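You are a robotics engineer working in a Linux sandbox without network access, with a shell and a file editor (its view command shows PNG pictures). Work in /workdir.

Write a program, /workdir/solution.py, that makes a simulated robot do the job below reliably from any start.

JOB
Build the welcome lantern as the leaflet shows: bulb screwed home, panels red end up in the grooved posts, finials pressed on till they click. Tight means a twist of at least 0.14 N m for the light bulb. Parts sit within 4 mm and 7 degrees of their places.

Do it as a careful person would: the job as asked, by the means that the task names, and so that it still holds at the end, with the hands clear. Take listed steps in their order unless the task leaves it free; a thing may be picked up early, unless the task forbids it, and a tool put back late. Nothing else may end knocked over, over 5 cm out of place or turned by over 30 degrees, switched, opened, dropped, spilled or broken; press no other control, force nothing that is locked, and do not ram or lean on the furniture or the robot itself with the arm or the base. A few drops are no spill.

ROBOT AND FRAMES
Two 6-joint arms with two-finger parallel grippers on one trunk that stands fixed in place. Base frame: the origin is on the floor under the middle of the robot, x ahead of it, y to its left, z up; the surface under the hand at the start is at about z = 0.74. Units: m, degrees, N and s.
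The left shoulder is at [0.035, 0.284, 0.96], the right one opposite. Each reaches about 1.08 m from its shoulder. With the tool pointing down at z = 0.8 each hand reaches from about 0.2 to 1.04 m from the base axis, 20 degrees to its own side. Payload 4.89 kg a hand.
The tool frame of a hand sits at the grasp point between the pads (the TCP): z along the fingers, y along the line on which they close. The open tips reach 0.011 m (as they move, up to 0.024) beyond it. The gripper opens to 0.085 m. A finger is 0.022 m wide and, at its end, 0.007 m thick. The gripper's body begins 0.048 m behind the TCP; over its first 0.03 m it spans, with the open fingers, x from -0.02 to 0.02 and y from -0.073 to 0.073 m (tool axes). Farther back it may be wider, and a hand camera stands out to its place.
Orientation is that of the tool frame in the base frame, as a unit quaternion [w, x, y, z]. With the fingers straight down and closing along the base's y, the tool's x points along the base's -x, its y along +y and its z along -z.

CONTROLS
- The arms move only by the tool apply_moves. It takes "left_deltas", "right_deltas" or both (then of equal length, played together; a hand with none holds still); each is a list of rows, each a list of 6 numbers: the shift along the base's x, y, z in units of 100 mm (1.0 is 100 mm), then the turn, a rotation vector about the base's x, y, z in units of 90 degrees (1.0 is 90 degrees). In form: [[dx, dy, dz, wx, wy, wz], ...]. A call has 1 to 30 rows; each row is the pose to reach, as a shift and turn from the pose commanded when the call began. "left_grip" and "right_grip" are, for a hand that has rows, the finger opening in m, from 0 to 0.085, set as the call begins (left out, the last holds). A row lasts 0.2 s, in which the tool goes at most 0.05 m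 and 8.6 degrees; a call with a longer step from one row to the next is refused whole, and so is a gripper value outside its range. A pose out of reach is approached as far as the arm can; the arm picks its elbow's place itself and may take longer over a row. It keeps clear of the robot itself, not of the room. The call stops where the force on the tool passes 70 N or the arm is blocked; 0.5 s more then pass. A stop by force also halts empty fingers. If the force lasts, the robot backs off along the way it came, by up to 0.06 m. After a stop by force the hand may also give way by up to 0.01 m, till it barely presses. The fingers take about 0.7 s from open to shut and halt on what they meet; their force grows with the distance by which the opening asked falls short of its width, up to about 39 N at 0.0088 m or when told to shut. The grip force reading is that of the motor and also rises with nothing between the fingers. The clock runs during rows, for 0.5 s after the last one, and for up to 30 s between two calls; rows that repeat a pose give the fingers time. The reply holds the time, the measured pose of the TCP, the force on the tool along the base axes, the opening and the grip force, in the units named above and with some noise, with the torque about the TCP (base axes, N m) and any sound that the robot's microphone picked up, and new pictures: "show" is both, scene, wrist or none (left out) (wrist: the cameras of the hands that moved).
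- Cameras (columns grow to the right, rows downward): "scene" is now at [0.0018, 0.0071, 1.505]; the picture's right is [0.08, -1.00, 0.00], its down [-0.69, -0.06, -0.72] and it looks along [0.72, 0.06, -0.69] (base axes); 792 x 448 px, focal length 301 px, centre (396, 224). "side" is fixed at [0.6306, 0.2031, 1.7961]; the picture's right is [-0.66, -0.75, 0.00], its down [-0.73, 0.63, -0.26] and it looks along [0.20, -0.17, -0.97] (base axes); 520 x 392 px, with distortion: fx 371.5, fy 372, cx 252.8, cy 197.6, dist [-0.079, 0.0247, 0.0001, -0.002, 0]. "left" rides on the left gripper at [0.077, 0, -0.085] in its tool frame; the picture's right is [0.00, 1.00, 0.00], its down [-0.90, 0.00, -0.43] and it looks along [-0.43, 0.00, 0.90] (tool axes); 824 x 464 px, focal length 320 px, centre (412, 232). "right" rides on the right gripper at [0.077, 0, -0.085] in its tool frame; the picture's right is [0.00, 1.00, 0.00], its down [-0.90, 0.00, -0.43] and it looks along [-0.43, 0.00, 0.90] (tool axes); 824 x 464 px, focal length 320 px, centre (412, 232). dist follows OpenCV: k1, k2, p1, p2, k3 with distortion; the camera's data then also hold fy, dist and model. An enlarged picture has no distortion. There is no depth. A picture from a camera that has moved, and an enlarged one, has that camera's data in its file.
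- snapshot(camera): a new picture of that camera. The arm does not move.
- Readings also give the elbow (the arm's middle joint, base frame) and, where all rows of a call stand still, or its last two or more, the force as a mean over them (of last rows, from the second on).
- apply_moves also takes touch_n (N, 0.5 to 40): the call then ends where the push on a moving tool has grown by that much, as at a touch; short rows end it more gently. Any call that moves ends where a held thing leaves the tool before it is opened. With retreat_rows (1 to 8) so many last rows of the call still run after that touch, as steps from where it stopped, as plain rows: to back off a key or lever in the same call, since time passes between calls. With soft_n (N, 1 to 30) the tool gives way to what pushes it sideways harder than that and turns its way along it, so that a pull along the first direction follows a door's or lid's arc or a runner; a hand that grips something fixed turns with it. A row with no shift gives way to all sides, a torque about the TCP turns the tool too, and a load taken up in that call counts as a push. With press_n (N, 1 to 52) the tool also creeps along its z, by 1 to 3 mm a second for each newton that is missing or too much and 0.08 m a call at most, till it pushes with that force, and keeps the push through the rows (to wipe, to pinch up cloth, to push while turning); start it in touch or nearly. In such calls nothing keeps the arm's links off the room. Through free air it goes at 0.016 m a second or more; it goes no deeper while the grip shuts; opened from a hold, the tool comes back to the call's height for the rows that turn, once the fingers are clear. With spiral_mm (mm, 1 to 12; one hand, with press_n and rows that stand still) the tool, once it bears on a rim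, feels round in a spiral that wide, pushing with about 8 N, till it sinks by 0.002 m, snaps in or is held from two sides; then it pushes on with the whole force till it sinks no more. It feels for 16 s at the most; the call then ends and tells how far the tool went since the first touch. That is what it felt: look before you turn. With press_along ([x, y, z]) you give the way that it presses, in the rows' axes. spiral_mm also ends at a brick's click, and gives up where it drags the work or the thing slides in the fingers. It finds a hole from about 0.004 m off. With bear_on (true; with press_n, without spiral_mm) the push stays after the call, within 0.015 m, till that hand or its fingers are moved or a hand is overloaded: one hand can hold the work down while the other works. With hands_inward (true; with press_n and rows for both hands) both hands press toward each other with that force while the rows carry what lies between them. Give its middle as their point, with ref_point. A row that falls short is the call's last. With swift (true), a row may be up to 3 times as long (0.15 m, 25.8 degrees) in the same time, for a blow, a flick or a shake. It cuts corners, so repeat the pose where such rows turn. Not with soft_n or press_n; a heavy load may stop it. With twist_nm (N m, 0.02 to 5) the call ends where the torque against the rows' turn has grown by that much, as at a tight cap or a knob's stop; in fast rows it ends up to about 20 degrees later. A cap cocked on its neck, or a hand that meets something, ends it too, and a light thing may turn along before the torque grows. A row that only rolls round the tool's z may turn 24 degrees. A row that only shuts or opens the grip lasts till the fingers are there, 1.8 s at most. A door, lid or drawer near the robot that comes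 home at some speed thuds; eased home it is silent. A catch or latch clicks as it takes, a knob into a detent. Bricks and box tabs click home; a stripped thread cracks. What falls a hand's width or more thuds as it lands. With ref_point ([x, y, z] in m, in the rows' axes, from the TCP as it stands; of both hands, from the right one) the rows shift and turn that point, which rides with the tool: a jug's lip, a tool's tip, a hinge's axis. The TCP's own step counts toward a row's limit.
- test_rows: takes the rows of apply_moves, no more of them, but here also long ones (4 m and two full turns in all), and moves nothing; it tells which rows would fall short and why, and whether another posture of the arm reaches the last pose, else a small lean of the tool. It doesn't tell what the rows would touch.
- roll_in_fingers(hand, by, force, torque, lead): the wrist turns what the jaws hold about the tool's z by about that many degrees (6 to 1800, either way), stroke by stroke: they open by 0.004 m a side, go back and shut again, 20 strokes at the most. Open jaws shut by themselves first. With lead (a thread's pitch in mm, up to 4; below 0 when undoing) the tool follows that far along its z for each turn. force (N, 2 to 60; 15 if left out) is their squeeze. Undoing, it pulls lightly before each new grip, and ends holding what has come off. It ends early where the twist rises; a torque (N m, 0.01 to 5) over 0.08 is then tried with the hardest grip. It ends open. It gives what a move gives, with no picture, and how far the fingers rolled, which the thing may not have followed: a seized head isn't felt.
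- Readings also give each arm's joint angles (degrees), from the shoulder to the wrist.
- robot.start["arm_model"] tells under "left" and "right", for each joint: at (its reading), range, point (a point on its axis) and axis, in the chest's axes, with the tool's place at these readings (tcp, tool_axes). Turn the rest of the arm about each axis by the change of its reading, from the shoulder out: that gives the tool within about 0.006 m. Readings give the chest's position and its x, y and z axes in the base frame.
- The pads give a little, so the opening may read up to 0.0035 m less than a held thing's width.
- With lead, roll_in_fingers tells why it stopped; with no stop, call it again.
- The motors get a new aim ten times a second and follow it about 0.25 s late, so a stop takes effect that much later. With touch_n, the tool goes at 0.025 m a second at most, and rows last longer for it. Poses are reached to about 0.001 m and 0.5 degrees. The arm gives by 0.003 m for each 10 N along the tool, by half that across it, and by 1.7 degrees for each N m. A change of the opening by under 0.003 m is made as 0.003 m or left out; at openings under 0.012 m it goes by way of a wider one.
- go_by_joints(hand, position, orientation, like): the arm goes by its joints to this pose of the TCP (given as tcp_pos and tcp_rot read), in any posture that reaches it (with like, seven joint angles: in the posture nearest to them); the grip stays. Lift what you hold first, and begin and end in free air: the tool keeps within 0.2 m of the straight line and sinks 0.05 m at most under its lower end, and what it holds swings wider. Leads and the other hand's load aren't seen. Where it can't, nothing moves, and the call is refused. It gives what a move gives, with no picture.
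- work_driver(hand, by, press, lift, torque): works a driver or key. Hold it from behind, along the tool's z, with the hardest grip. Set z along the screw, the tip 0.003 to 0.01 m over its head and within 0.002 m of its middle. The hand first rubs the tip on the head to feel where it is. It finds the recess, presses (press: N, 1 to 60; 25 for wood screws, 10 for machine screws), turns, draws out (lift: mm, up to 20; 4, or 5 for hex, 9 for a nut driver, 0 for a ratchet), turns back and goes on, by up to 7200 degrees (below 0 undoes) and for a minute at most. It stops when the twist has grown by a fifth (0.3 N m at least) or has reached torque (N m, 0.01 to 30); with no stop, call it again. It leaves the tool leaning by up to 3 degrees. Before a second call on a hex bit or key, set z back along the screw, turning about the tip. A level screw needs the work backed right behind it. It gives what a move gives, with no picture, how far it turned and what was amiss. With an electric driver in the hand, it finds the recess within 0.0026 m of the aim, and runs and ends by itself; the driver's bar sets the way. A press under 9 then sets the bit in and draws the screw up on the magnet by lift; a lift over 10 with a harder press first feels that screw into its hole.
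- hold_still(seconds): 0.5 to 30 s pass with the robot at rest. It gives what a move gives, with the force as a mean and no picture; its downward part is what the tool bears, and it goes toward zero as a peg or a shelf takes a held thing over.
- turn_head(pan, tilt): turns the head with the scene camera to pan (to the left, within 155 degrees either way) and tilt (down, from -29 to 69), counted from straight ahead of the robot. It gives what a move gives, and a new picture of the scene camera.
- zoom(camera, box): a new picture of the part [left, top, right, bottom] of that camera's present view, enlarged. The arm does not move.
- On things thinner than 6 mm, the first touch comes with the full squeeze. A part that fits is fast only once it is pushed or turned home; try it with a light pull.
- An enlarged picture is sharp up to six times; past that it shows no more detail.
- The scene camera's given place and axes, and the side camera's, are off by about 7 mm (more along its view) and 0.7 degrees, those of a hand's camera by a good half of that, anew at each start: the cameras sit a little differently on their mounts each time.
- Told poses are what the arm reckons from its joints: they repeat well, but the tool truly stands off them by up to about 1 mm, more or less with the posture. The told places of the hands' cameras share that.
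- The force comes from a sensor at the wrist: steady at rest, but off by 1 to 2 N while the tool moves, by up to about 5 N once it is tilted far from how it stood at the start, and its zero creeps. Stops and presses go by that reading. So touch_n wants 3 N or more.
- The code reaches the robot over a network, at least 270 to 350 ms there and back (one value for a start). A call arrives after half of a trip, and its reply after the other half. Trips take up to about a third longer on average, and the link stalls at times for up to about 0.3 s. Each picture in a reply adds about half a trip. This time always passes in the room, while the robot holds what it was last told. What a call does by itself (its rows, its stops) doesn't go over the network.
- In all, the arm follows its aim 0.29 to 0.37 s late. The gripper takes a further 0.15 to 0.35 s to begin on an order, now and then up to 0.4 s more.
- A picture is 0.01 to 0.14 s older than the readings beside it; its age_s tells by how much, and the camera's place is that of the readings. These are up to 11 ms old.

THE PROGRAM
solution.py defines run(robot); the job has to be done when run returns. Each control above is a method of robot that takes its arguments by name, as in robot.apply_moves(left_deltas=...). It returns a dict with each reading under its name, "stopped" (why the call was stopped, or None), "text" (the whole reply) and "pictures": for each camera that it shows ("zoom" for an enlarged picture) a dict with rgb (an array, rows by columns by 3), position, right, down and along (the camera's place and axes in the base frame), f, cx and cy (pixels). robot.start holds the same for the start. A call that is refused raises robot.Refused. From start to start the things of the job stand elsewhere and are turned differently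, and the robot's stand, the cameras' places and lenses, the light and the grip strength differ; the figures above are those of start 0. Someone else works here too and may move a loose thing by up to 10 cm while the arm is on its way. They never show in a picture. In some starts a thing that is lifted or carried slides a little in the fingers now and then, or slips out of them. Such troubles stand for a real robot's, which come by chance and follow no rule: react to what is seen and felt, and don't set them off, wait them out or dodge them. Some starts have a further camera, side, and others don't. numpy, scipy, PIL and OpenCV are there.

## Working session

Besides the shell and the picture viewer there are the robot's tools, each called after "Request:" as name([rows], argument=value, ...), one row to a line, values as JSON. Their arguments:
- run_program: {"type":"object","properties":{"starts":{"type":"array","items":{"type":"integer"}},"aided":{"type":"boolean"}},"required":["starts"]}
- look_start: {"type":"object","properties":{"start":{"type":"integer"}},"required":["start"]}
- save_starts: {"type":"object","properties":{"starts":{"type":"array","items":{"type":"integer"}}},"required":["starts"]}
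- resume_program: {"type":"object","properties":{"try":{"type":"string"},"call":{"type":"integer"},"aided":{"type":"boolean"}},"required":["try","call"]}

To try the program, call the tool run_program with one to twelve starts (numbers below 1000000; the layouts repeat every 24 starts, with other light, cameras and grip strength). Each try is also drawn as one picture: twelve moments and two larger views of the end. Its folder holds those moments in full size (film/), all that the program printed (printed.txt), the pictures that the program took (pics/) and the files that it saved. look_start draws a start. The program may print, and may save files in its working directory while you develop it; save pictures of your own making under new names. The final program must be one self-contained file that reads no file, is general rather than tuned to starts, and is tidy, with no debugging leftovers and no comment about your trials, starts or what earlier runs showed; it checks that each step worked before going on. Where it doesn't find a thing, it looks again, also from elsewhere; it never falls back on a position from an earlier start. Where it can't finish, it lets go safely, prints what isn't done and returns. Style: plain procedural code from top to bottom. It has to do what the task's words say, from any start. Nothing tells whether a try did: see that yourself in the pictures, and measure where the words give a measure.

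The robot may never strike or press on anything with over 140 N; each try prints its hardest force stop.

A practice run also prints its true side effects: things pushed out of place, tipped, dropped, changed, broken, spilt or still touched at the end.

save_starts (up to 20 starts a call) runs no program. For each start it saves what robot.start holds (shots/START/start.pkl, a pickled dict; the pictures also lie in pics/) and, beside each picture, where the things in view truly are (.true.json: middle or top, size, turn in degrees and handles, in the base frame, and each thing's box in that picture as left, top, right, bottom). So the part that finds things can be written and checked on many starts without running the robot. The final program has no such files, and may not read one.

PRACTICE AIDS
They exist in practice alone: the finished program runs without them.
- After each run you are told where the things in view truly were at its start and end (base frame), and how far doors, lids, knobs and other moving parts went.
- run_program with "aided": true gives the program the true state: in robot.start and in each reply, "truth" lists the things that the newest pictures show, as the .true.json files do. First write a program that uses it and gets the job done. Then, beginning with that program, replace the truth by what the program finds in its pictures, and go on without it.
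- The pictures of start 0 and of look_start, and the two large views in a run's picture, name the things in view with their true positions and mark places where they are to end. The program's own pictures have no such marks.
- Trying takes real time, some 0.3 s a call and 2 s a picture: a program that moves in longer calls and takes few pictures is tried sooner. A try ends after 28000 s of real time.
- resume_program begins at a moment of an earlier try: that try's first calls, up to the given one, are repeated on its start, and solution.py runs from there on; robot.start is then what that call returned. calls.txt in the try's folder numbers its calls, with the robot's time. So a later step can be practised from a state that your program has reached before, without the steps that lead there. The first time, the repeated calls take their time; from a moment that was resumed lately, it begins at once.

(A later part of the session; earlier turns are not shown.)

Request:
run_program(starts=[120,121,122,123,124,125,126,127,128,129,130,131], aided=true)

```text
start 120: the program ran to its end; ended at 1584 s after 635 calls; force stops 0; side effects: none; picture: runs/031_start120/film.png
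truly, at the start (base frame, m): lantern base middle [0.751, -0.001, 0.768], turned -118.0 degrees; brass ring middle [0.634, -0.237, 0.747], turned -141.0 degrees; grooved post middle [0.871, 0.448, 0.828], turned -89.0 degrees; silk panel middle [0.863, -0.199, 0.809], turned -2.0 degrees; grooved post middle [0.872, 0.398, 0.828], turned 1.0 degrees; silk panel middle [0.861, -0.249, 0.809], turned -2.0 degrees; grooved post middle [0.873, 0.348, 0.828], turned -89.0 degrees; silk panel middle [0.859, -0.298, 0.809], turned -2.0 degrees; grooved post middle [0.874, 0.298, 0.828], turned 91.0 degrees; silk panel middle [0.857, -0.343, 0.809], turned -2.0 degrees; top frame middle [0.695, 0.281, 0.758], turned -96.0 degrees; light bulb middle [0.933, 0.158, 0.756], turned 88.0 degrees; brass finial middle [0.726, 0.149, 0.749], turned -85.0 degrees; brass finial middle [1.037, 0.008, 0.749], turned 134.0 degrees; brass finial middle [0.651, -0.135, 0.749], turned -126.0 degrees; brass finial middle [0.64, -0.329, 0.749], turned -75.0 degrees
truly, at the end (base frame, m): lantern base middle [0.71, 0.001, 0.768], turned -123.0 degrees; brass ring middle [0.71, 0.001, 0.777], turned -155.0 degrees; grooved post middle [0.726, -0.075, 0.836], turned 58.0 degrees; silk panel middle [0.664, 0.03, 0.834], turned 57.0 degrees; grooved post middle [0.694, 0.077, 0.836], turned -123.0 degrees; silk panel middle [0.68, -0.046, 0.834], turned -33.0 degrees; grooved post middle [0.786, 0.018, 0.836], turned 147.0 degrees; silk panel middle [0.755, -0.029, 0.834], turned 57.0 degrees; grooved post middle [0.634, -0.015, 0.836], turned -35.0 degrees; silk panel middle [0.739, 0.047, 0.834], turned -33.0 degrees; top frame middle [0.71, 0.001, 0.904], turned -123.0 degrees; light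 bulb middle [0.71, 0.001, 0.815], turned 24.0 degrees; brass finial middle [0.694, 0.077, 0.921], turned 102.0 degrees; brass finial middle [0.634, -0.015, 0.921], turned 0.0 degrees; brass finial middle [0.726, -0.075, 0.921], turned -107.0 degrees; brass finial middle [0.786, 0.018, 0.921], turned -151.0 degrees
The lantern is built.

start 121: the program ran to its end; ended at 1626 s after 619 calls; force stops 0; side effects: none; picture: runs/031_start121/film.png
truly, at the start (base frame, m): lantern base middle [0.868, 0.059, 0.768], turned -9.0 degrees; brass ring middle [0.676, 0.111, 0.747], turned 85.0 degrees; grooved post middle [0.952, 0.393, 0.828], turned -114.0 degrees; silk panel middle [0.894, -0.173, 0.809], turned 9.0 degrees; grooved post middle [0.932, 0.347, 0.828], turned -24.0 degrees; silk panel middle [0.902, -0.222, 0.809], turned 9.0 degrees; grooved post middle [0.911, 0.301, 0.828], turned -114.0 degrees; silk panel middle [0.909, -0.272, 0.809], turned 9.0 degrees; grooved post middle [0.891, 0.256, 0.828], turned 66.0 degrees; silk panel middle [0.916, -0.316, 0.809], turned 9.0 degrees; top frame middle [0.713, 0.256, 0.758], turned -84.0 degrees; light bulb middle [0.718, -0.02, 0.756], turned -147.0 degrees; brass finial middle [0.758, -0.218, 0.749], turned -74.0 degrees; brass finial middle [0.612, -0.099, 0.749], turned 18.0 degrees; brass finial middle [0.616, -0.236, 0.752], turned -110.0 degrees; brass finial middle [0.778, -0.279, 0.749], turned 76.0 degrees
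truly, at the end (base frame, m): lantern base middle [0.71, -0.001, 0.768], turned -12.0 degrees; brass ring middle [0.71, -0.001, 0.777], turned 62.0 degrees; grooved post middle [0.752, -0.066, 0.836], turned 78.0 degrees; silk panel middle [0.698, -0.054, 0.834], turned -13.0 degrees; grooved post middle [0.668, 0.065, 0.836], turned -103.0 degrees; silk panel middle [0.656, 0.012, 0.834], turned 78.0 degrees; grooved post middle [0.775, 0.041, 0.836], turned 168.0 degrees; silk panel middle [0.721, 0.053, 0.834], turned -13.0 degrees; grooved post middle [0.644, -0.043, 0.836], turned -12.0 degrees; silk panel middle [0.763, -0.012, 0.834], turned 78.0 degrees; top frame middle [0.709, 0.0, 0.904], turned -102.0 degrees; light bulb middle [0.71, -0.001, 0.815], turned 29.0 degrees; brass finial middle [0.752, -0.066, 0.921], turned -163.0 degrees; brass finial middle [0.668, 0.065, 0.921], turned 123.0 degrees; brass finial middle [0.644, -0.043, 0.921], turned -97.0 degrees; brass finial middle [0.775, 0.041, 0.921], turned -163.0 degrees
base: the base is not where it was seen
The lantern is built.

start 122: the program ran to its end; ended at 1651 s after 644 calls; force stops 0; side effects: none; picture: runs/031_start122/film.png
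truly, at the start (base frame, m): lantern base middle [0.849, 0.062, 0.768], turned -171.0 degrees; brass ring middle [0.825, 0.29, 0.747], turned 91.0 degrees; grooved post middle [0.926, 0.452, 0.828], turned -93.0 degrees; silk panel middle [0.853, -0.148, 0.809], turned 1.0 degrees; grooved post middle [0.923, 0.402, 0.828], turned -3.0 degrees; silk panel middle [0.855, -0.198, 0.809], turned 1.0 degrees; grooved post middle [0.921, 0.352, 0.828], turned -93.0 degrees; silk panel middle [0.856, -0.248, 0.809], turned 1.0 degrees; grooved post middle [0.918, 0.302, 0.828], turned 87.0 degrees; silk panel middle [0.857, -0.293, 0.809], turned 1.0 degrees; top frame middle [0.703, 0.362, 0.758], turned -87.0 degrees; light bulb middle [0.755, 0.238, 0.756], turned 44.0 degrees; brass finial middle [0.789, -0.076, 0.749], turned 0.0 degrees; brass finial middle [0.97, -0.059, 0.749], turned 3.0 degrees; brass finial middle [0.667, -0.207, 0.752], turned -73.0 degrees; brass finial middle [0.752, -0.222, 0.749], turned 58.0 degrees
truly, at the end (base frame, m): lantern base middle [0.71, 0.0, 0.768], turned -174.0 degrees; brass ring middle [0.71, 0.0, 0.777], turned 48.0 degrees; grooved post middle [0.661, -0.061, 0.836], turned 6.0 degrees; silk panel middle [0.716, -0.055, 0.834], turned 6.0 degrees; grooved post middle [0.65, 0.048, 0.836], turned -83.0 degrees; silk panel middle [0.704, 0.055, 0.834], turned 6.0 degrees; grooved post middle [0.759, 0.06, 0.836], turned -173.0 degrees; silk panel middle [0.764, 0.006, 0.834], turned 96.0 degrees; grooved post middle [0.771, -0.049, 0.836], turned 97.0 degrees; silk panel middle [0.656, -0.006, 0.834], turned 96.0 degrees; top frame middle [0.71, 0.0, 0.904], turned -84.0 degrees; light bulb middle [0.71, 0.0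, 0.815], turned 152.0 degrees; brass finial middle [0.661, -0.061, 0.921], turned -64.0 degrees; brass finial middle [0.65, 0.048, 0.921], turned -146.0 degrees; brass finial middle [0.759, 0.06, 0.921], turned -38.0 degrees; brass finial middle [0.771, -0.049, 0.921], turned -156.0 degrees
finial 2: the finial slipped out of the fingers
The lantern is built.

start 123: the program ran to its end; ended at 1899 s after 740 calls; force stops 0; side effects: none; picture: runs/031_start123/film.png
truly, at the start (base frame, m): lantern base middle [0.839, 0.019, 0.768], turned 170.0 degrees; brass ring middle [0.706, -0.079, 0.747], turned -104.0 degrees; grooved post middle [0.878, 0.36, 0.828], turned -87.0 degrees; silk panel middle [0.93, -0.25, 0.809], turned 8.0 degrees; grooved post middle [0.881, 0.31, 0.828], turned 3.0 degrees; silk panel middle [0.937, -0.299, 0.809], turned 8.0 degrees; grooved post middle [0.884, 0.26, 0.828], turned -87.0 degrees; silk panel middle [0.944, -0.349, 0.809], turned 8.0 degrees; grooved post middle [0.886, 0.211, 0.828], turned 93.0 degrees; silk panel middle [0.95, -0.393, 0.809], turned 8.0 degrees; top frame middle [0.724, 0.235, 0.758], turned -104.0 degrees; light bulb middle [0.966, 0.157, 0.756], turned -159.0 degrees; brass finial middle [0.868, -0.123, 0.749], turned 61.0 degrees; brass finial middle [0.998, -0.129, 0.749], turned 3.0 degrees; brass finial middle [0.696, -0.213, 0.752], turned -90.0 degrees; brass finial middle [0.67, -0.395, 0.749], turned -37.0 degrees
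truly, at the end (base frame, m): lantern base middle [0.711, 0.001, 0.768], turned 168.0 degrees; brass ring middle [0.711, 0.0, 0.777], turned -71.0 degrees; grooved post middle [0.645, -0.041, 0.836], turned -13.0 degrees; silk panel middle [0.699, -0.053, 0.834], turned -13.0 degrees; grooved post middle [0.752, -0.065, 0.836], turned 78.0 degrees; silk panel middle [0.764, -0.011, 0.834], turned 78.0 degrees; grooved post middle [0.669, 0.066, 0.836], turned -102.0 degrees; silk panel middle [0.723, 0.054, 0.834], turned -12.0 degrees; grooved post middle [0.776, 0.043, 0.836], turned 169.0 degrees; silk panel middle [0.657, 0.012, 0.834], turned 78.0 degrees; top frame middle [0.711, 0.001, 0.904], turned -103.0 degrees; light bulb middle [0.711, 0.001, 0.815], turned 65.0 degrees; brass finial middle [0.669, 0.066, 0.921], turned -39.0 degrees; brass finial middle [0.752, -0.065, 0.921], turned -26.0 degrees; brass finial middle [0.645, -0.041, 0.921], turned -141.0 degrees; brass finial middle [0.776, 0.043, 0.921], turned 5.0 degrees
finial 1: the finial slipped out of the fingers
finial 2: the finial slipped out of the fingers
The lantern is built.

start 124: the program ran to its end; ended at 2247 s after 846 calls; force stops 0; side effects: none; picture: runs/031_start124/film.png
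truly, at the start (base frame, m): lantern base middle [0.814, -0.089, 0.768], turned -73.0 degrees; brass ring middle [0.677, -0.294, 0.747], turned 33.0 degrees; grooved post middle [0.862, 0.286, 0.828], turned -90.0 degrees; silk panel middle [0.943, -0.307, 0.809], turned -22.0 degrees; grooved post middle [0.862, 0.236, 0.828], turned 0.0 degrees; silk panel middle [0.924, -0.354, 0.809], turned -22.0 degrees; grooved post middle [0.862, 0.186, 0.828], turned -90.0 degrees; silk panel middle [0.905, -0.4, 0.809], turned -22.0 degrees; grooved post middle [0.862, 0.136, 0.828], turned 90.0 degrees; silk panel middle [0.888, -0.441, 0.809], turned -22.0 degrees; top frame middle [0.672, 0.142, 0.758], turned -95.0 degrees; light bulb middle [0.981, 0.132, 0.756], turned -16.0 degrees; brass finial middle [0.745, -0.231, 0.749], turned -61.0 degrees; brass finial middle [0.666, -0.068, 0.749], turned -42.0 degrees; brass finial middle [0.69, -0.236, 0.752], turned -91.0 degrees; brass finial middle [0.632, -0.448, 0.749], turned 174.0 degrees
truly, at the end (base frame, m): lantern base middle [0.711, -0.06, 0.768], turned -82.0 degrees; brass ring middle [0.711, -0.06, 0.777], turned 28.0 degrees; grooved post middle [0.758, 0.002, 0.836], turned -172.0 degrees; silk panel middle [0.657, -0.068, 0.834], turned 98.0 degrees; grooved post middle [0.773, -0.107, 0.836], turned 98.0 degrees; silk panel middle [0.718, -0.115, 0.834], turned 8.0 degrees; grooved post middle [0.649, -0.013, 0.836], turned -82.0 degrees; silk panel middle [0.703, -0.005, 0.834], turned 8.0 degrees; grooved post middle [0.664, -0.122, 0.836], turned 8.0 degrees; silk panel middle [0.766, -0.053, 0.834], turned 98.0 degrees; top frame middle [0.712, -0.059, 0.904], turned -82.0 degrees; light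 bulb middle [0.711, -0.06, 0.815], turned 133.0 degrees; brass finial middle [0.758, 0.002, 0.921], turned -130.0 degrees; brass finial middle [0.664, -0.121, 0.921], turned -43.0 degrees; brass finial middle [0.773, -0.107, 0.921], turned -152.0 degrees; brass finial middle [0.649, -0.013, 0.921], turned 147.0 degrees
post 1: the post slipped out of the fingers
frame: the frame slipped out of the fingers
finial 3: the finial slipped out of the fingers
The lantern is built.

start 125: the program ran to its end; ended at 1480 s after 583 calls; force stops 0; side effects: none; picture: runs/031_start125/film.png
truly, at the start (base frame, m): lantern base middle [0.718, 0.118, 0.768], turned -84.0 degrees; brass ring middle [0.607, 0.375, 0.747], turned 5.0 degrees; grooved post middle [0.904, 0.436, 0.828], turned -84.0 degrees; silk panel middle [0.889, -0.069, 0.809], turned -12.0 degrees; grooved post middle [0.91, 0.386, 0.828], turned 6.0 degrees; silk panel middle [0.878, -0.118, 0.809], turned -12.0 degrees; grooved post middle [0.915, 0.336, 0.828], turned -84.0 degrees; silk panel middle [0.868, -0.167, 0.809], turned -12.0 degrees; grooved post middle [0.92, 0.286, 0.828], turned 96.0 degrees; silk panel middle [0.858, -0.21, 0.809], turned -12.0 degrees; top frame middle [0.759, 0.327, 0.758], turned -76.0 degrees; light bulb middle [0.889, 0.059, 0.756], turned -43.0 degrees; brass finial middle [0.904, 0.162, 0.749], turned -101.0 degrees; brass finial middle [0.99, 0.132, 0.749], turned -75.0 degrees; brass finial middle [0.674, -0.041, 0.749], turned 157.0 degrees; brass finial middle [0.783, -0.32, 0.749], turned -10.0 degrees
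truly, at the end (base frame, m): lantern base middle [0.709, 0.0, 0.768], turned -84.0 degrees; brass ring middle [0.71, 0.0, 0.777], turned -8.0 degrees; grooved post middle [0.77, -0.048, 0.836], turned 96.0 degrees; silk panel middle [0.715, -0.054, 0.834], turned 6.0 degrees; grooved post middle [0.649, 0.049, 0.836], turned -84.0 degrees; silk panel middle [0.764, 0.006, 0.834], turned 96.0 degrees; grooved post middle [0.758, 0.06, 0.836], turned -173.0 degrees; silk panel middle [0.655, -0.006, 0.834], turned 96.0 degrees; grooved post middle [0.661, -0.06, 0.836], turned 5.0 degrees; silk panel middle [0.704, 0.054, 0.834], turned 6.0 degrees; top frame middle [0.709, 0.0, 0.904], turned -84.0 degrees; light bulb middle [0.709, 0.0, 0.815], turned 133.0 degrees; brass finial middle [0.649, 0.049, 0.921], turned 157.0 degrees; brass finial middle [0.661, -0.06, 0.921], turned -127.0 degrees; brass finial middle [0.759, 0.06, 0.921], turned -176.0 degrees; brass finial middle [0.77, -0.048, 0.921], turned -55.0 degrees
The lantern is built.

start 126: the program ran to its end; ended at 2287 s after 881 calls; force stops 0; side effects: none; picture: runs/031_start126/film.png
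truly, at the start (base frame, m): lantern base middle [0.893, -0.014, 0.768], turned 148.0 degrees; brass ring middle [0.734, -0.095, 0.747], turned -12.0 degrees; grooved post middle [0.908, 0.452, 0.828], turned -96.0 degrees; silk panel middle [0.944, -0.213, 0.809], turned -40.0 degrees; grooved post middle [0.903, 0.402, 0.828], turned -6.0 degrees; silk panel middle [0.912, -0.252, 0.809], turned -40.0 degrees; grooved post middle [0.898, 0.352, 0.828], turned -96.0 degrees; silk panel middle [0.88, -0.29, 0.809], turned -40.0 degrees; grooved post middle [0.892, 0.302, 0.828], turned 84.0 degrees; silk panel middle [0.851, -0.324, 0.809], turned -40.0 degrees; top frame middle [0.725, 0.209, 0.758], turned -88.0 degrees; light bulb middle [0.956, 0.275, 0.762], turned 15.0 degrees; brass finial middle [0.702, 0.053, 0.749], turned 68.0 degrees; brass finial middle [0.611, -0.006, 0.749], turned -63.0 degrees; brass finial middle [0.642, -0.249, 0.752], turned -62.0 degrees; brass finial middle [0.712, -0.397, 0.749], turned -155.0 degrees
truly, at the end (base frame, m): lantern base middle [0.709, 0.0, 0.768], turned 147.0 degrees; brass ring middle [0.71, 0.0, 0.777], turned 38.0 degrees; grooved post middle [0.726, -0.076, 0.836], turned 57.0 degrees; silk panel middle [0.756, -0.03, 0.834], turned 57.0 degrees; grooved post middle [0.785, 0.016, 0.836], turned 148.0 degrees; silk panel middle [0.739, 0.045, 0.834], turned -33.0 degrees; grooved post middle [0.693, 0.076, 0.836], turned -123.0 degrees; silk panel middle [0.662, 0.029, 0.834], turned 57.0 degrees; grooved post middle [0.633, -0.017, 0.836], turned -33.0 degrees; silk panel middle [0.68, -0.047, 0.834], turned -32.0 degrees; top frame middle [0.71, 0.0, 0.904], turned -123.0 degrees; light bulb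 middle [0.709, 0.0, 0.815], turned 124.0 degrees; brass finial middle [0.693, 0.076, 0.921], turned 4.0 degrees; brass finial middle [0.785, 0.016, 0.921], turned 43.0 degrees; brass finial middle [0.726, -0.076, 0.921], turned -23.0 degrees; brass finial middle [0.633, -0.017, 0.921], turned -168.0 degrees
bulb: the fingers did not close on the bulb
post 1: the post slipped out of the fingers
finial 2: the finial slipped out of the fingers
finial 2: the finial slipped out of the fingers
finial 3: the finial cannot be brought to its place
finial 4: the finial slipped out of the fingers
The lantern is built.

start 127: the program ran to its end; ended at 1601 s after 631 calls; force stops 0; side effects: none; picture: runs/031_start127/film.png
truly, at the start (base frame, m): lantern base middle [0.814, -0.088, 0.768], turned 111.0 degrees; brass ring middle [0.682, -0.231, 0.747], turned 75.0 degrees; grooved post middle [0.958, 0.327, 0.828], turned -94.0 degrees; silk panel middle [0.924, -0.279, 0.809], turned -13.0 degrees; grooved post middle [0.955, 0.277, 0.828], turned -4.0 degrees; silk panel middle [0.913, -0.328, 0.809], turned -13.0 degrees; grooved post middle [0.951, 0.227, 0.828], turned -94.0 degrees; silk panel middle [0.902, -0.377, 0.809], turned -13.0 degrees; grooved post middle [0.948, 0.178, 0.828], turned 86.0 degrees; silk panel middle [0.892, -0.42, 0.809], turned -13.0 degrees; top frame middle [0.69, 0.23, 0.758], turned -63.0 degrees; light bulb middle [0.67, 0.056, 0.756], turned -57.0 degrees; brass finial middle [0.775, -0.221, 0.749], turned 123.0 degrees; brass finial middle [0.955, -0.035, 0.749], turned 165.0 degrees; brass finial middle [0.621, -0.215, 0.752], turned -59.0 degrees; brass finial middle [0.748, -0.357, 0.749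], turned 0.0 degrees
truly, at the end (base frame, m): lantern base middle [0.71, 0.0, 0.768], turned 109.0 degrees; brass ring middle [0.71, 0.0, 0.777], turned 65.0 degrees; grooved post middle [0.64, 0.034, 0.836], turned -71.0 degrees; silk panel middle [0.762, 0.018, 0.834], turned 109.0 degrees; grooved post middle [0.676, -0.07, 0.836], turned 17.0 degrees; silk panel middle [0.728, -0.052, 0.834], turned 19.0 degrees; grooved post middle [0.744, 0.07, 0.836], turned -161.0 degrees; silk panel middle [0.692, 0.052, 0.834], turned 19.0 degrees; grooved post middle [0.78, -0.034, 0.836], turned 109.0 degrees; silk panel middle [0.658, -0.017, 0.834], turned 109.0 degrees; top frame middle [0.71, 0.001, 0.904], turned -71.0 degrees; light bulb middle [0.71, 0.0, 0.815], turned 169.0 degrees; brass finial middle [0.64, 0.034, 0.921], turned 154.0 degrees; brass finial middle [0.676, -0.069, 0.921], turned -54.0 degrees; brass finial middle [0.78, -0.034, 0.921], turned -42.0 degrees; brass finial middle [0.744, 0.07, 0.921], turned -55.0 degrees
The lantern is built.

start 128: the program ran to its end; ended at 1799 s after 729 calls; force stops 1, the hardest at 80 N; side effects: none; picture: runs/031_start128/film.png
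truly, at the start (base frame, m): lantern base middle [0.874, 0.068, 0.768], turned -100.0 degrees; brass ring middle [0.845, -0.127, 0.747], turned -66.0 degrees; grooved post middle [0.907, 0.423, 0.828], turned -85.0 degrees; silk panel middle [0.888, -0.232, 0.809], turned 17.0 degrees; grooved post middle [0.912, 0.373, 0.828], turned 5.0 degrees; silk panel middle [0.902, -0.28, 0.809], turned 17.0 degrees; grooved post middle [0.916, 0.323, 0.828], turned -85.0 degrees; silk panel middle [0.917, -0.328, 0.809], turned 17.0 degrees; grooved post middle [0.921, 0.273, 0.828], turned 95.0 degrees; silk panel middle [0.93, -0.37, 0.809], turned 17.0 degrees; top frame middle [0.692, 0.278, 0.758], turned -117.0 degrees; light bulb middle [0.679, 0.105, 0.756], turned 20.0 degrees; brass finial middle [0.766, -0.159, 0.749], turned -25.0 degrees; brass finial middle [0.646, -0.041, 0.749], turned 47.0 degrees; brass finial middle [0.778, -0.253, 0.749], turned -11.0 degrees; brass finial middle [0.788, -0.406, 0.749], turned -74.0 degrees
truly, at the end (base frame, m): lantern base middle [0.78, -0.005, 0.768], turned -107.0 degrees; brass ring middle [0.78, -0.005, 0.777], turned -93.0 degrees; grooved post middle [0.711, -0.042, 0.836], turned -17.0 degrees; silk panel middle [0.764, -0.058, 0.834], turned -17.0 degrees; grooved post middle [0.743, 0.063, 0.836], turned -107.0 degrees; silk panel middle [0.795, 0.047, 0.834], turned -17.0 degrees; grooved post middle [0.848, 0.031, 0.836], turned 164.0 degrees; silk panel middle [0.726, 0.011, 0.834], turned 73.0 degrees; grooved post middle [0.816, -0.073, 0.836], turned 73.0 degrees; silk panel middle [0.833, -0.021, 0.834], turned 73.0 degrees; top frame middle [0.78, -0.004, 0.904], turned -107.0 degrees;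 light bulb middle [0.78, -0.005, 0.815], turned -179.0 degrees; brass finial middle [0.711, -0.042, 0.921], turned -153.0 degrees; brass finial middle [0.848, 0.031, 0.922], turned -64.0 degrees; brass finial middle [0.816, -0.073, 0.921], turned -167.0 degrees; brass finial middle [0.743, 0.063, 0.921], turned -152.0 degrees
ring: the fingers did not close on the ring
ring: the fingers did not close on the ring
ring: the right hand did not arrive: stopped in row 4 (right hand): the force on the tool passed its limit at 80 N (the readings are from after the stop); the commanded pose is now the measured one
ring: the base is not where it was seen
finial 4 fast: the finial is out of reach
finial 4 fast: the finial is out of reach
finial 4 fast: the finial is out of reach
finial 4 fast: the finial is out of reach
finial 4 fast: the finial is out of reach
finial 4 fast: the finial is out of reach
finial 4 fast: the finial is out of reach
finial 4 fast: the finial is out of reach
finial 4 fast: the finial is out of reach
finial 4 fast: the finial is out of reach
finial 4 fast: the finial is out of reach
finial 4 fast: the finial is out of reach
Not done: finial 4

start 129: the program ran to its end; ended at 1541 s after 611 calls; force stops 0; side effects: none; picture: runs/031_start129/film.png
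truly, at the start (base frame, m): lantern base middle [0.844, -0.065, 0.768], turned -102.0 degrees; brass ring middle [0.635, -0.26, 0.747], turned -80.0 degrees; grooved post middle [0.88, 0.35, 0.828], turned -92.0 degrees; silk panel middle [0.863, -0.263, 0.809], turned 0.0 degrees; grooved post middle [0.878, 0.3, 0.828], turned -2.0 degrees; silk panel middle [0.864, -0.313, 0.809], turned 0.0 degrees; grooved post middle [0.876, 0.25, 0.828], turned -92.0 degrees; silk panel middle [0.864, -0.363, 0.809], turned 0.0 degrees; grooved post middle [0.874, 0.2, 0.828], turned 88.0 degrees; silk panel middle [0.864, -0.407, 0.809], turned 0.0 degrees; top frame middle [0.702, 0.204, 0.758], turned -106.0 degrees; light bulb middle [1.003, 0.096, 0.756], turned 78.0 degrees; brass finial middle [0.928, -0.183, 0.749], turned 84.0 degrees; brass finial middle [0.7, -0.13, 0.749], turned -161.0 degrees; brass finial middle [0.705, -0.345, 0.749], turned -165.0 degrees; brass finial middle [0.748, -0.389, 0.749], turned -100.0 degrees
truly, at the end (base frame, m): lantern base middle [0.71, -0.009, 0.768], turned -106.0 degrees; brass ring middle [0.711, -0.009, 0.777], turned -93.0 degrees; grooved post middle [0.642, -0.047, 0.836], turned -16.0 degrees; silk panel middle [0.695, -0.062, 0.834], turned -15.0 degrees; grooved post middle [0.748, -0.077, 0.836], turned 75.0 degrees; silk panel middle [0.763, -0.024, 0.834], turned 74.0 degrees; grooved post middle [0.778, 0.029, 0.836], turned 164.0 degrees; silk panel middle [0.657, 0.006, 0.834], turned 74.0 degrees; grooved post middle [0.672, 0.059, 0.836], turned -106.0 degrees; silk panel middle [0.725, 0.043, 0.834], turned -16.0 degrees; top frame middle [0.71, -0.008, 0.904], turned -106.0 degrees; light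 bulb middle [0.71, -0.009, 0.815], turned 176.0 degrees; brass finial middle [0.642, -0.047, 0.921], turned -152.0 degrees; brass finial middle [0.748, -0.077, 0.921], turned -138.0 degrees; brass finial middle [0.778, 0.029, 0.921], turned -172.0 degrees; brass finial middle [0.672, 0.059, 0.921], turned -150.0 degrees
The lantern is built.

start 130: the program ran to its end; ended at 1617 s after 643 calls; force stops 0; side effects: none; picture: runs/031_start130/film.png
truly, at the start (base frame, m): lantern base middle [0.809, -0.04, 0.768], turned 32.0 degrees; brass ring middle [0.787, -0.195, 0.747], turned -36.0 degrees; grooved post middle [0.89, 0.316, 0.828], turned -83.0 degrees; silk panel middle [0.899, -0.291, 0.809], turned -1.0 degrees; grooved post middle [0.897, 0.266, 0.828], turned 7.0 degrees; silk panel middle [0.898, -0.341, 0.809], turned -1.0 degrees; grooved post middle [0.903, 0.216, 0.828], turned -83.0 degrees; silk panel middle [0.897, -0.391, 0.809], turned -1.0 degrees; grooved post middle [0.909, 0.167, 0.828], turned 97.0 degrees; silk panel middle [0.896, -0.436, 0.809], turned -1.0 degrees; top frame middle [0.695, 0.173, 0.758], turned -98.0 degrees; light bulb middle [0.988, 0.041, 0.756], turned 79.0 degrees; brass finial middle [0.667, -0.014, 0.749], turned 76.0 degrees; brass finial middle [0.704, -0.228, 0.749], turned 139.0 degrees; brass finial middle [0.678, -0.291, 0.749], turned 38.0 degrees; brass finial middle [0.723, -0.508, 0.749], turned -94.0 degrees
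truly, at the end (base frame, m): lantern base middle [0.711, -0.042, 0.768], turned 31.0 degrees; brass ring middle [0.712, -0.042, 0.777], turned -69.0 degrees; grooved post middle [0.636, -0.024, 0.836], turned -58.0 degrees; silk panel middle [0.664, -0.071, 0.834], turned -59.0 degrees; grooved post middle [0.786, -0.06, 0.836], turned 121.0 degrees; silk panel middle [0.682, 0.005, 0.834], turned 32.0 degrees; grooved post middle [0.73, 0.034, 0.836], turned -149.0 degrees; silk panel middle [0.739, -0.089, 0.834], turned 32.0 degrees; grooved post middle [0.693, -0.118, 0.836], turned 31.0 degrees; silk panel middle [0.758, -0.014, 0.834], turned -60.0 degrees; top frame middle [0.711, -0.042, 0.904], turned 122.0 degrees; light bulb middle [0.711, -0.042, 0.815], turned 6.0 degrees; brass finial middle [0.786, -0.06, 0.921], turned -164.0 degrees; brass finial middle [0.73, 0.034, 0.921], turned -175.0 degrees; brass finial middle [0.636, -0.024, 0.921], turned 169.0 degrees; brass finial middle [0.693, -0.118, 0.921], turned -178.0 degrees
base: the base is not where it was seen
frame: the frame slipped out of the fingers
The lantern is built.

start 131: the program ran to its end; ended at 2502 s after 833 calls; force stops 0; side effects: wl panel1 on the floor; picture: runs/031_start131/film.png
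truly, at the start (base frame, m): lantern base middle [0.859, 0.147, 0.768], turned -151.0 degrees; brass ring middle [0.896, -0.006, 0.747], turned 103.0 degrees; grooved post middle [0.925, 0.523, 0.828], turned -107.0 degrees; silk panel middle [0.874, -0.099, 0.809], turned -4.0 degrees; grooved post middle [0.91, 0.475, 0.828], turned -17.0 degrees; silk panel middle [0.87, -0.148, 0.809], turned -4.0 degrees; grooved post middle [0.895, 0.427, 0.828], turned -107.0 degrees; silk panel middle [0.867, -0.198, 0.809], turned -4.0 degrees; grooved post middle [0.88, 0.38, 0.828], turned 73.0 degrees; silk panel middle [0.864, -0.243, 0.809], turned -4.0 degrees; top frame middle [0.708, 0.419, 0.758], turned -67.0 degrees; light bulb middle [0.669, 0.203, 0.756], turned -124.0 degrees; brass finial middle [0.606, 0.003, 0.749], turned 151.0 degrees; brass finial middle [0.715, 0.035, 0.749], turned -53.0 degrees; brass finial middle [0.705, -0.14, 0.749], turned 178.0 degrees; brass finial middle [1.006, -0.302, 0.749], turned -112.0 degrees
truly, at the end (base frame, m): lantern base middle [0.71, 0.001, 0.768], turned -152.0 degrees; brass ring middle [0.71, 0.001, 0.777], turned 85.0 degrees; grooved post middle [0.784, -0.022, 0.836], turned 118.0 degrees; silk panel middle [0.253, -0.018, 0.036], turned -4.0 degrees; grooved post middle [0.732, 0.075, 0.836], turned -152.0 degrees; silk panel middle [0.758, 0.025, 0.834], turned -62.0 degrees; grooved post middle [0.635, 0.023, 0.836], turned -61.0 degrees; silk panel middle [0.736, -0.047, 0.834], turned 28.0 degrees; grooved post middle [0.687, -0.074, 0.836], turned 29.0 degrees; silk panel middle [0.684, 0.049, 0.834], turned 28.0 degrees; top frame middle [0.708, 0.419, 0.758], turned -67.0 degrees; light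 bulb middle [0.71, 0.001, 0.815], turned -180.0 degrees; brass finial middle [0.7, -0.299, 0.752], turned -128.0 degrees; brass finial middle [0.729, 0.28, 0.749], turned 20.0 degrees; brass finial middle [0.705, -0.14, 0.749], turned 178.0 degrees; brass finial middle [1.006, -0.302, 0.749], turned -112.0 degrees
base: the finial is not where it was seen
panel 2: the panel slipped out of the fingers
panel 2: the panel is not where it was seen
panel 2: the panel is not where it was seen
panel 2: the panel is not where it was seen
panel 4: the panel slipped out of the fingers
panel 4: the panel is not where it was seen
panel 4: the panel is not where it was seen
panel 4: the panel is not where it was seen
panel 2: the panel is not where it was seen
panel 4: the panel is not where it was seen
panel 4: the panel is not where it was seen
panel 4: the panel is not where it was seen
panel 4: the panel is not where it was seen
panel 4: the panel is not where it was seen
panel 4: the panel is not where it was seen
panel 4: the panel is not where it was seen
panel 4: the panel is not where it was seen
Not done: frame, panel 4, finial 1, finial 2, finial 3, finial 4
```

```bash
cd /workdir; cut -c1-190 runs/031_start128/log.txt | grep -v "found finial\|cal view\|  seat " | sed -n 1,90p
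```

```text
===== survey 0.0
  found leaflet (1.047 0.118 0.740) yaw 12 lean 29>12 merit 0.54 
    cand base (0.873 0.070 0.770) yaw -100 lean 0>0 merit 0.86 share 0.77 0 err [-1  2  0] yaw -100 tilt 0
  found base (0.873 0.070 0.770) yaw -100 lean 0>0 score 1.63 err [-1  2  0] yaw -100 tilt 0
    cand frame (0.691 0.279 0.762) yaw -117 lean 0>0 merit 0.80 share 0.83 0 err [-1  1  0] yaw -117 tilt 0
  found frame (0.691 0.279 0.762) yaw -117 lean 0>0 score 1.63 err [-1  1  0] yaw -117 tilt 0
    cand panel rack (0.906 -0.297 0.740) yaw -163 lean 0>0 merit 0.63 share 0.76 0 
  found panel rack (0.906 -0.297 0.740) yaw -163 lean 0>0 score 1.38 
    cand post rack (0.916 0.326 0.740) yaw 5 lean 0>0 merit 0.71 share 0.82 0 
  found post rack (0.916 0.326 0.740) yaw 5 lean 0>0 score 1.53 
calibrated left 5 [0.0004, -0.002, -0.0009, -0.3479, -0.036, 0.0061, 0.001, -0.0016, -0.1811] {'base': np.float64(0.8695848457428735)}
calibrated right 5 [-0.0023, 0.005, -0.0042, 0.3326, -0.2912, 0.0505, -0.0002, 0.0, 0.0266] {'base': np.float64(0.8487061275057499)}
  found leaflet (1.045 0.118 0.740) yaw 11 lean 29>11 merit 0.55 
    cand base (0.875 0.068 0.770) yaw -100 lean 0>0 merit 0.89 share 0.88 0 err [1 0 0] yaw -100 tilt 0
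  found base (0.875 0.068 0.770) yaw -100 lean 0>0 score 1.77 err [1 0 0] yaw -100 tilt 0
    cand frame (0.692 0.279 0.762) yaw 153 lean 0>0 merit 0.80 share 0.86 0 err [0 1 0] yaw -117 tilt 0
  found frame (0.692 0.279 0.762) yaw 153 lean 0>0 score 1.66 err [0 1 0] yaw -117 tilt 0
    cand panel rack (0.908 -0.301 0.740) yaw 17 lean 0>0 merit 0.69 share 0.86 0 
  found panel rack (0.908 -0.301 0.740) yaw 17 lean 0>0 score 1.54 
    cand post rack (0.917 0.323 0.740) yaw 5 lean 0>0 merit 0.70 share 0.88 0 
  found post rack (0.917 0.323 0.740) yaw 5 lean 0>0 score 1.58 
  found ring (0.843 -0.129 0.740) yaw 15 lean 0>0 merit 0.76 err [-2 -2  0] yaw -66 tilt 0
  found bulb (0.671 0.108 0.760) yaw 155 lean 72>155 merit 0.58 err [ 4 -3  0] yaw 20 tilt 72
===== base 123.6
  7 t 142 examine finial 3 right (0.655 -0.031 0.748) yaw -134 lean 84>-134 share 0.91 err [1 1 1] yaw 47 tilt 84
  8 t 148 examine finial 3 right (0.656 -0.032 0.748) yaw -134 lean 84>-134 share 0.81 err [2 0 1] yaw 47 tilt 84
  9 t 154 examine finial 3 right (0.655 -0.031 0.748) yaw -133 lean 84>-133 share 0.87 err [1 1 1] yaw 47 tilt 84
   grip finial 3 right (0.645 -0.042 0.769) yaw 47 lean 8>47 [0.0009 0.269 ]
   closed on finial 3 0.0189 38.4 [0.4 0.1 1.1] off [-0.0004 -0.0003 -0.0003]
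   set down finial 3 (0.712 -0.298 0.748) yaw -169 lean 84>-169 left 0.0002
 10 t 191 examine bulb left (0.666 0.110 0.760) yaw 159 lean 72>159 share 0.75 err [0 0 0] yaw 20 tilt 72
 11 t 197 examine bulb left (0.666 0.110 0.760) yaw 159 lean 72>159 share 0.74 err [0 0 0] yaw 20 tilt 72
 12 t 204 examine bulb left (0.666 0.110 0.762) yaw 162 lean 72>159 share 0.82 err [0 0 1] yaw 20 tilt 72
   grip bulb left (0.667 0.109 0.773) yaw -21 lean 8>-21 [0.0012 0.0638]
   closed on bulb 0.0405 37.6 [-0.2  0.6  1. ] off [-0.0005 -0.0002 -0.0004]
   set down bulb (0.760 0.400 0.760) yaw 178 lean 72>178 left 0.0013
 13 t 237 examine base left (0.874 0.068 0.770) yaw -100 lean 0>0 share 0.96 err [0 0 0] yaw -100 tilt 0
 14 t 242 examine base left (0.874 0.068 0.770) yaw -100 lean 0>0 share 0.85 err [0 0 0] yaw -100 tilt 0
 15 t 245 examine base left (0.874 0.068 0.770) yaw -100 lean 0>0 share 0.86 err [0 0 0] yaw -100 tilt 0
   grip base left (0.873 0.069 0.799) yaw -15 lean 8>165 [0.0003 0.    ]
   closed on base 0.0265 37.9 [-0.9 -2.2  1.5] off [ 0.0005  0.0003 -0.0001]
   set down base (0.710 0.000 0.770) yaw -100 lean 0>0 left 0.0003
 16 t 276 base again left (0.710 0.000 0.770) yaw -100 lean 0>0 share 0.95 err [-1  0  0] yaw -99 tilt 0
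===== ring 275.7
 17 t 288 examine ring right (0.845 -0.127 0.740) yaw 9 lean 0>0 share 0.75 err [0 0 0] yaw -66 tilt 0
 18 t 293 examine ring right (0.844 -0.127 0.740) yaw 9 lean 0>-152 share 0.93 err [-1  0  0] yaw -66 tilt 0
 19 t 297 examine ring right (0.844 -0.127 0.741) yaw 9 lean 0>-137 share 0.95 err [-1  0  1] yaw -66 tilt 0
   grip ring right (0.844 -0.127 0.764) yaw 30 lean 0>-150 [0.0007 0.    ]
   touched [ 0.0002  0.0006 -0.0203] [ 0.6 -0.6  2. ]
   closed on ring 0.0725 0.4 [ 0.6 -0.6  2. ] off [ 0.0002  0.0006 -0.0203]
TROUBLE ring the fingers did not close on the ring
STATE 114 321.8
===== ring 321.8
 20 t 328 examine ring right (0.845 -0.127 0.741) yaw 9 lean 0>-137 share 0.91 err [0 0 1] yaw -66 tilt 0
 21 t 333 examine ring right (0.843 -0.127 0.741) yaw 9 lean 0>-136 share 0.95 err [-2  0  1] yaw -66 tilt 0
 22 t 336 examine ring right (0.844 -0.127 0.741) yaw 9 lean 0>-137 share 0.96 err [-1  0  1] yaw -66 tilt 0
   grip ring right (0.844 -0.127 0.764) yaw 0 lean 0>180 [0.0013 0.    ]
   touched [ 0.0001 -0.0001 -0.02  ] [-1.1 -0.3  4.2]
   closed on ring 0.0725 0.7 [-1.1 -0.3  4.2] off [ 0.0001 -0.0001 -0.02  ]
TROUBLE ring the fingers did not close on the ring
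STATE 132 361.5
===== ring 361.5
 23 t 367 examine ring right (0.845 -0.127 0.741) yaw 9 lean 0>-137 share 0.93 err [0 0 1] yaw -66 tilt 0
 24 t 372 examine ring right (0.843 -0.127 0.741) yaw 9 lean 0>-136 share 0.94 err [-2  0  1] yaw -66 tilt 0
 25 t 377 examine ring right (0.844 -0.127 0.741) yaw 9 lean 0>-136 share 0.95 err [-1  0  1] yaw -66 tilt 0
   grip ring right (0.844 -0.127 0.764) yaw 60 lean 0>-120 [0.0015 0.    ]
   closed on ring 0.0471 37.3 [-0.1 -0.2  0.8] off [0.     0.     0.0008]
      > apply_moves 393.9 stopped in row 4 (right hand): the force on the tool passed its limit at 80 N (the readings are from after the stop); the commanded pose is now the measured one []
TROUBLE ring the right hand did not arrive: stopped in row 4 (right hand): the force on the tool passed its limit at 80 N (the readings are from after the stop); the commanded pose is now th
   set down ring (0.844 -0.127 0.741) yaw 9 lean 0>-136 left 0.0005
STATE 154 411.4
===== ring 411.4
 26 t 417 examine ring right (0.845 -0.127 0.741) yaw 10 lean 0>-136 share 0.93 err [0 0 1] yaw -64 tilt 0
 27 t 422 examine ring right (0.843 -0.128 0.741) yaw 10 lean 0>-136 share 0.94 err [-2 -1  1] yaw -64 tilt 0
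 28 t 426 examine ring right (0.845 -0.127 0.741) yaw 10 lean 0>-136 share 0.95 err [0 0 1] yaw -64 tilt 0
   grip ring right (0.845 -0.127 0.764) yaw 60 lean 0>-120 [0.0017 0.    ]
   closed on ring 0.0471 37.4 [0.1 0.  0.4] off [-0.0001  0.0001 -0.0004]
 32 t 451 held ring left (0.705 -0.002 0.807) yaw -26 lean 17>30 share 0.87 err [0 0 1] yaw -85 tilt 18
    in-hand [ 5.6 -0.3  0.5] [ 1.6 17.3 -0.5] base [4.8 4.3] cam [ 0.9 -0.2  0.4] share 0.27
TROUBLE ring the base is not where it was seen
   set down ring (0.845 -0.127 0.741) yaw 10 lean 0>-136 left 0.0055
STATE 182 477.4
===== search 477.4
  still there? frame (0.692 0.279 0.762) yaw 153 lean 0>0 0.88
  still there? panel rack (0.908 -0.301 0.740) yaw 17 lean 0>0 0.87
  still there? post rack (0.917 0.323 0.740) yaw 5 lean 0>0 0.92
    cand base (0.779 -0.005 0.770) yaw -10 lean 0>0 merit 0.88 share 0.90 0 err [0 1 0] yaw -99 tilt 0
  found base (0.779 -0.005 0.770) yaw -10 lean 0>0 score 1.77 err [0 1 0] yaw -99 tilt 0
  found ring (0.843 -0.127 0.740) yaw 65 lean 0>0 merit 0.71 err [-2  1  0] yaw -52 tilt 0
  found bulb (0.761 0.409 0.760) yaw -173 lean 72>-173 merit 0.61 err [0 7 0] yaw 54 tilt 72
```

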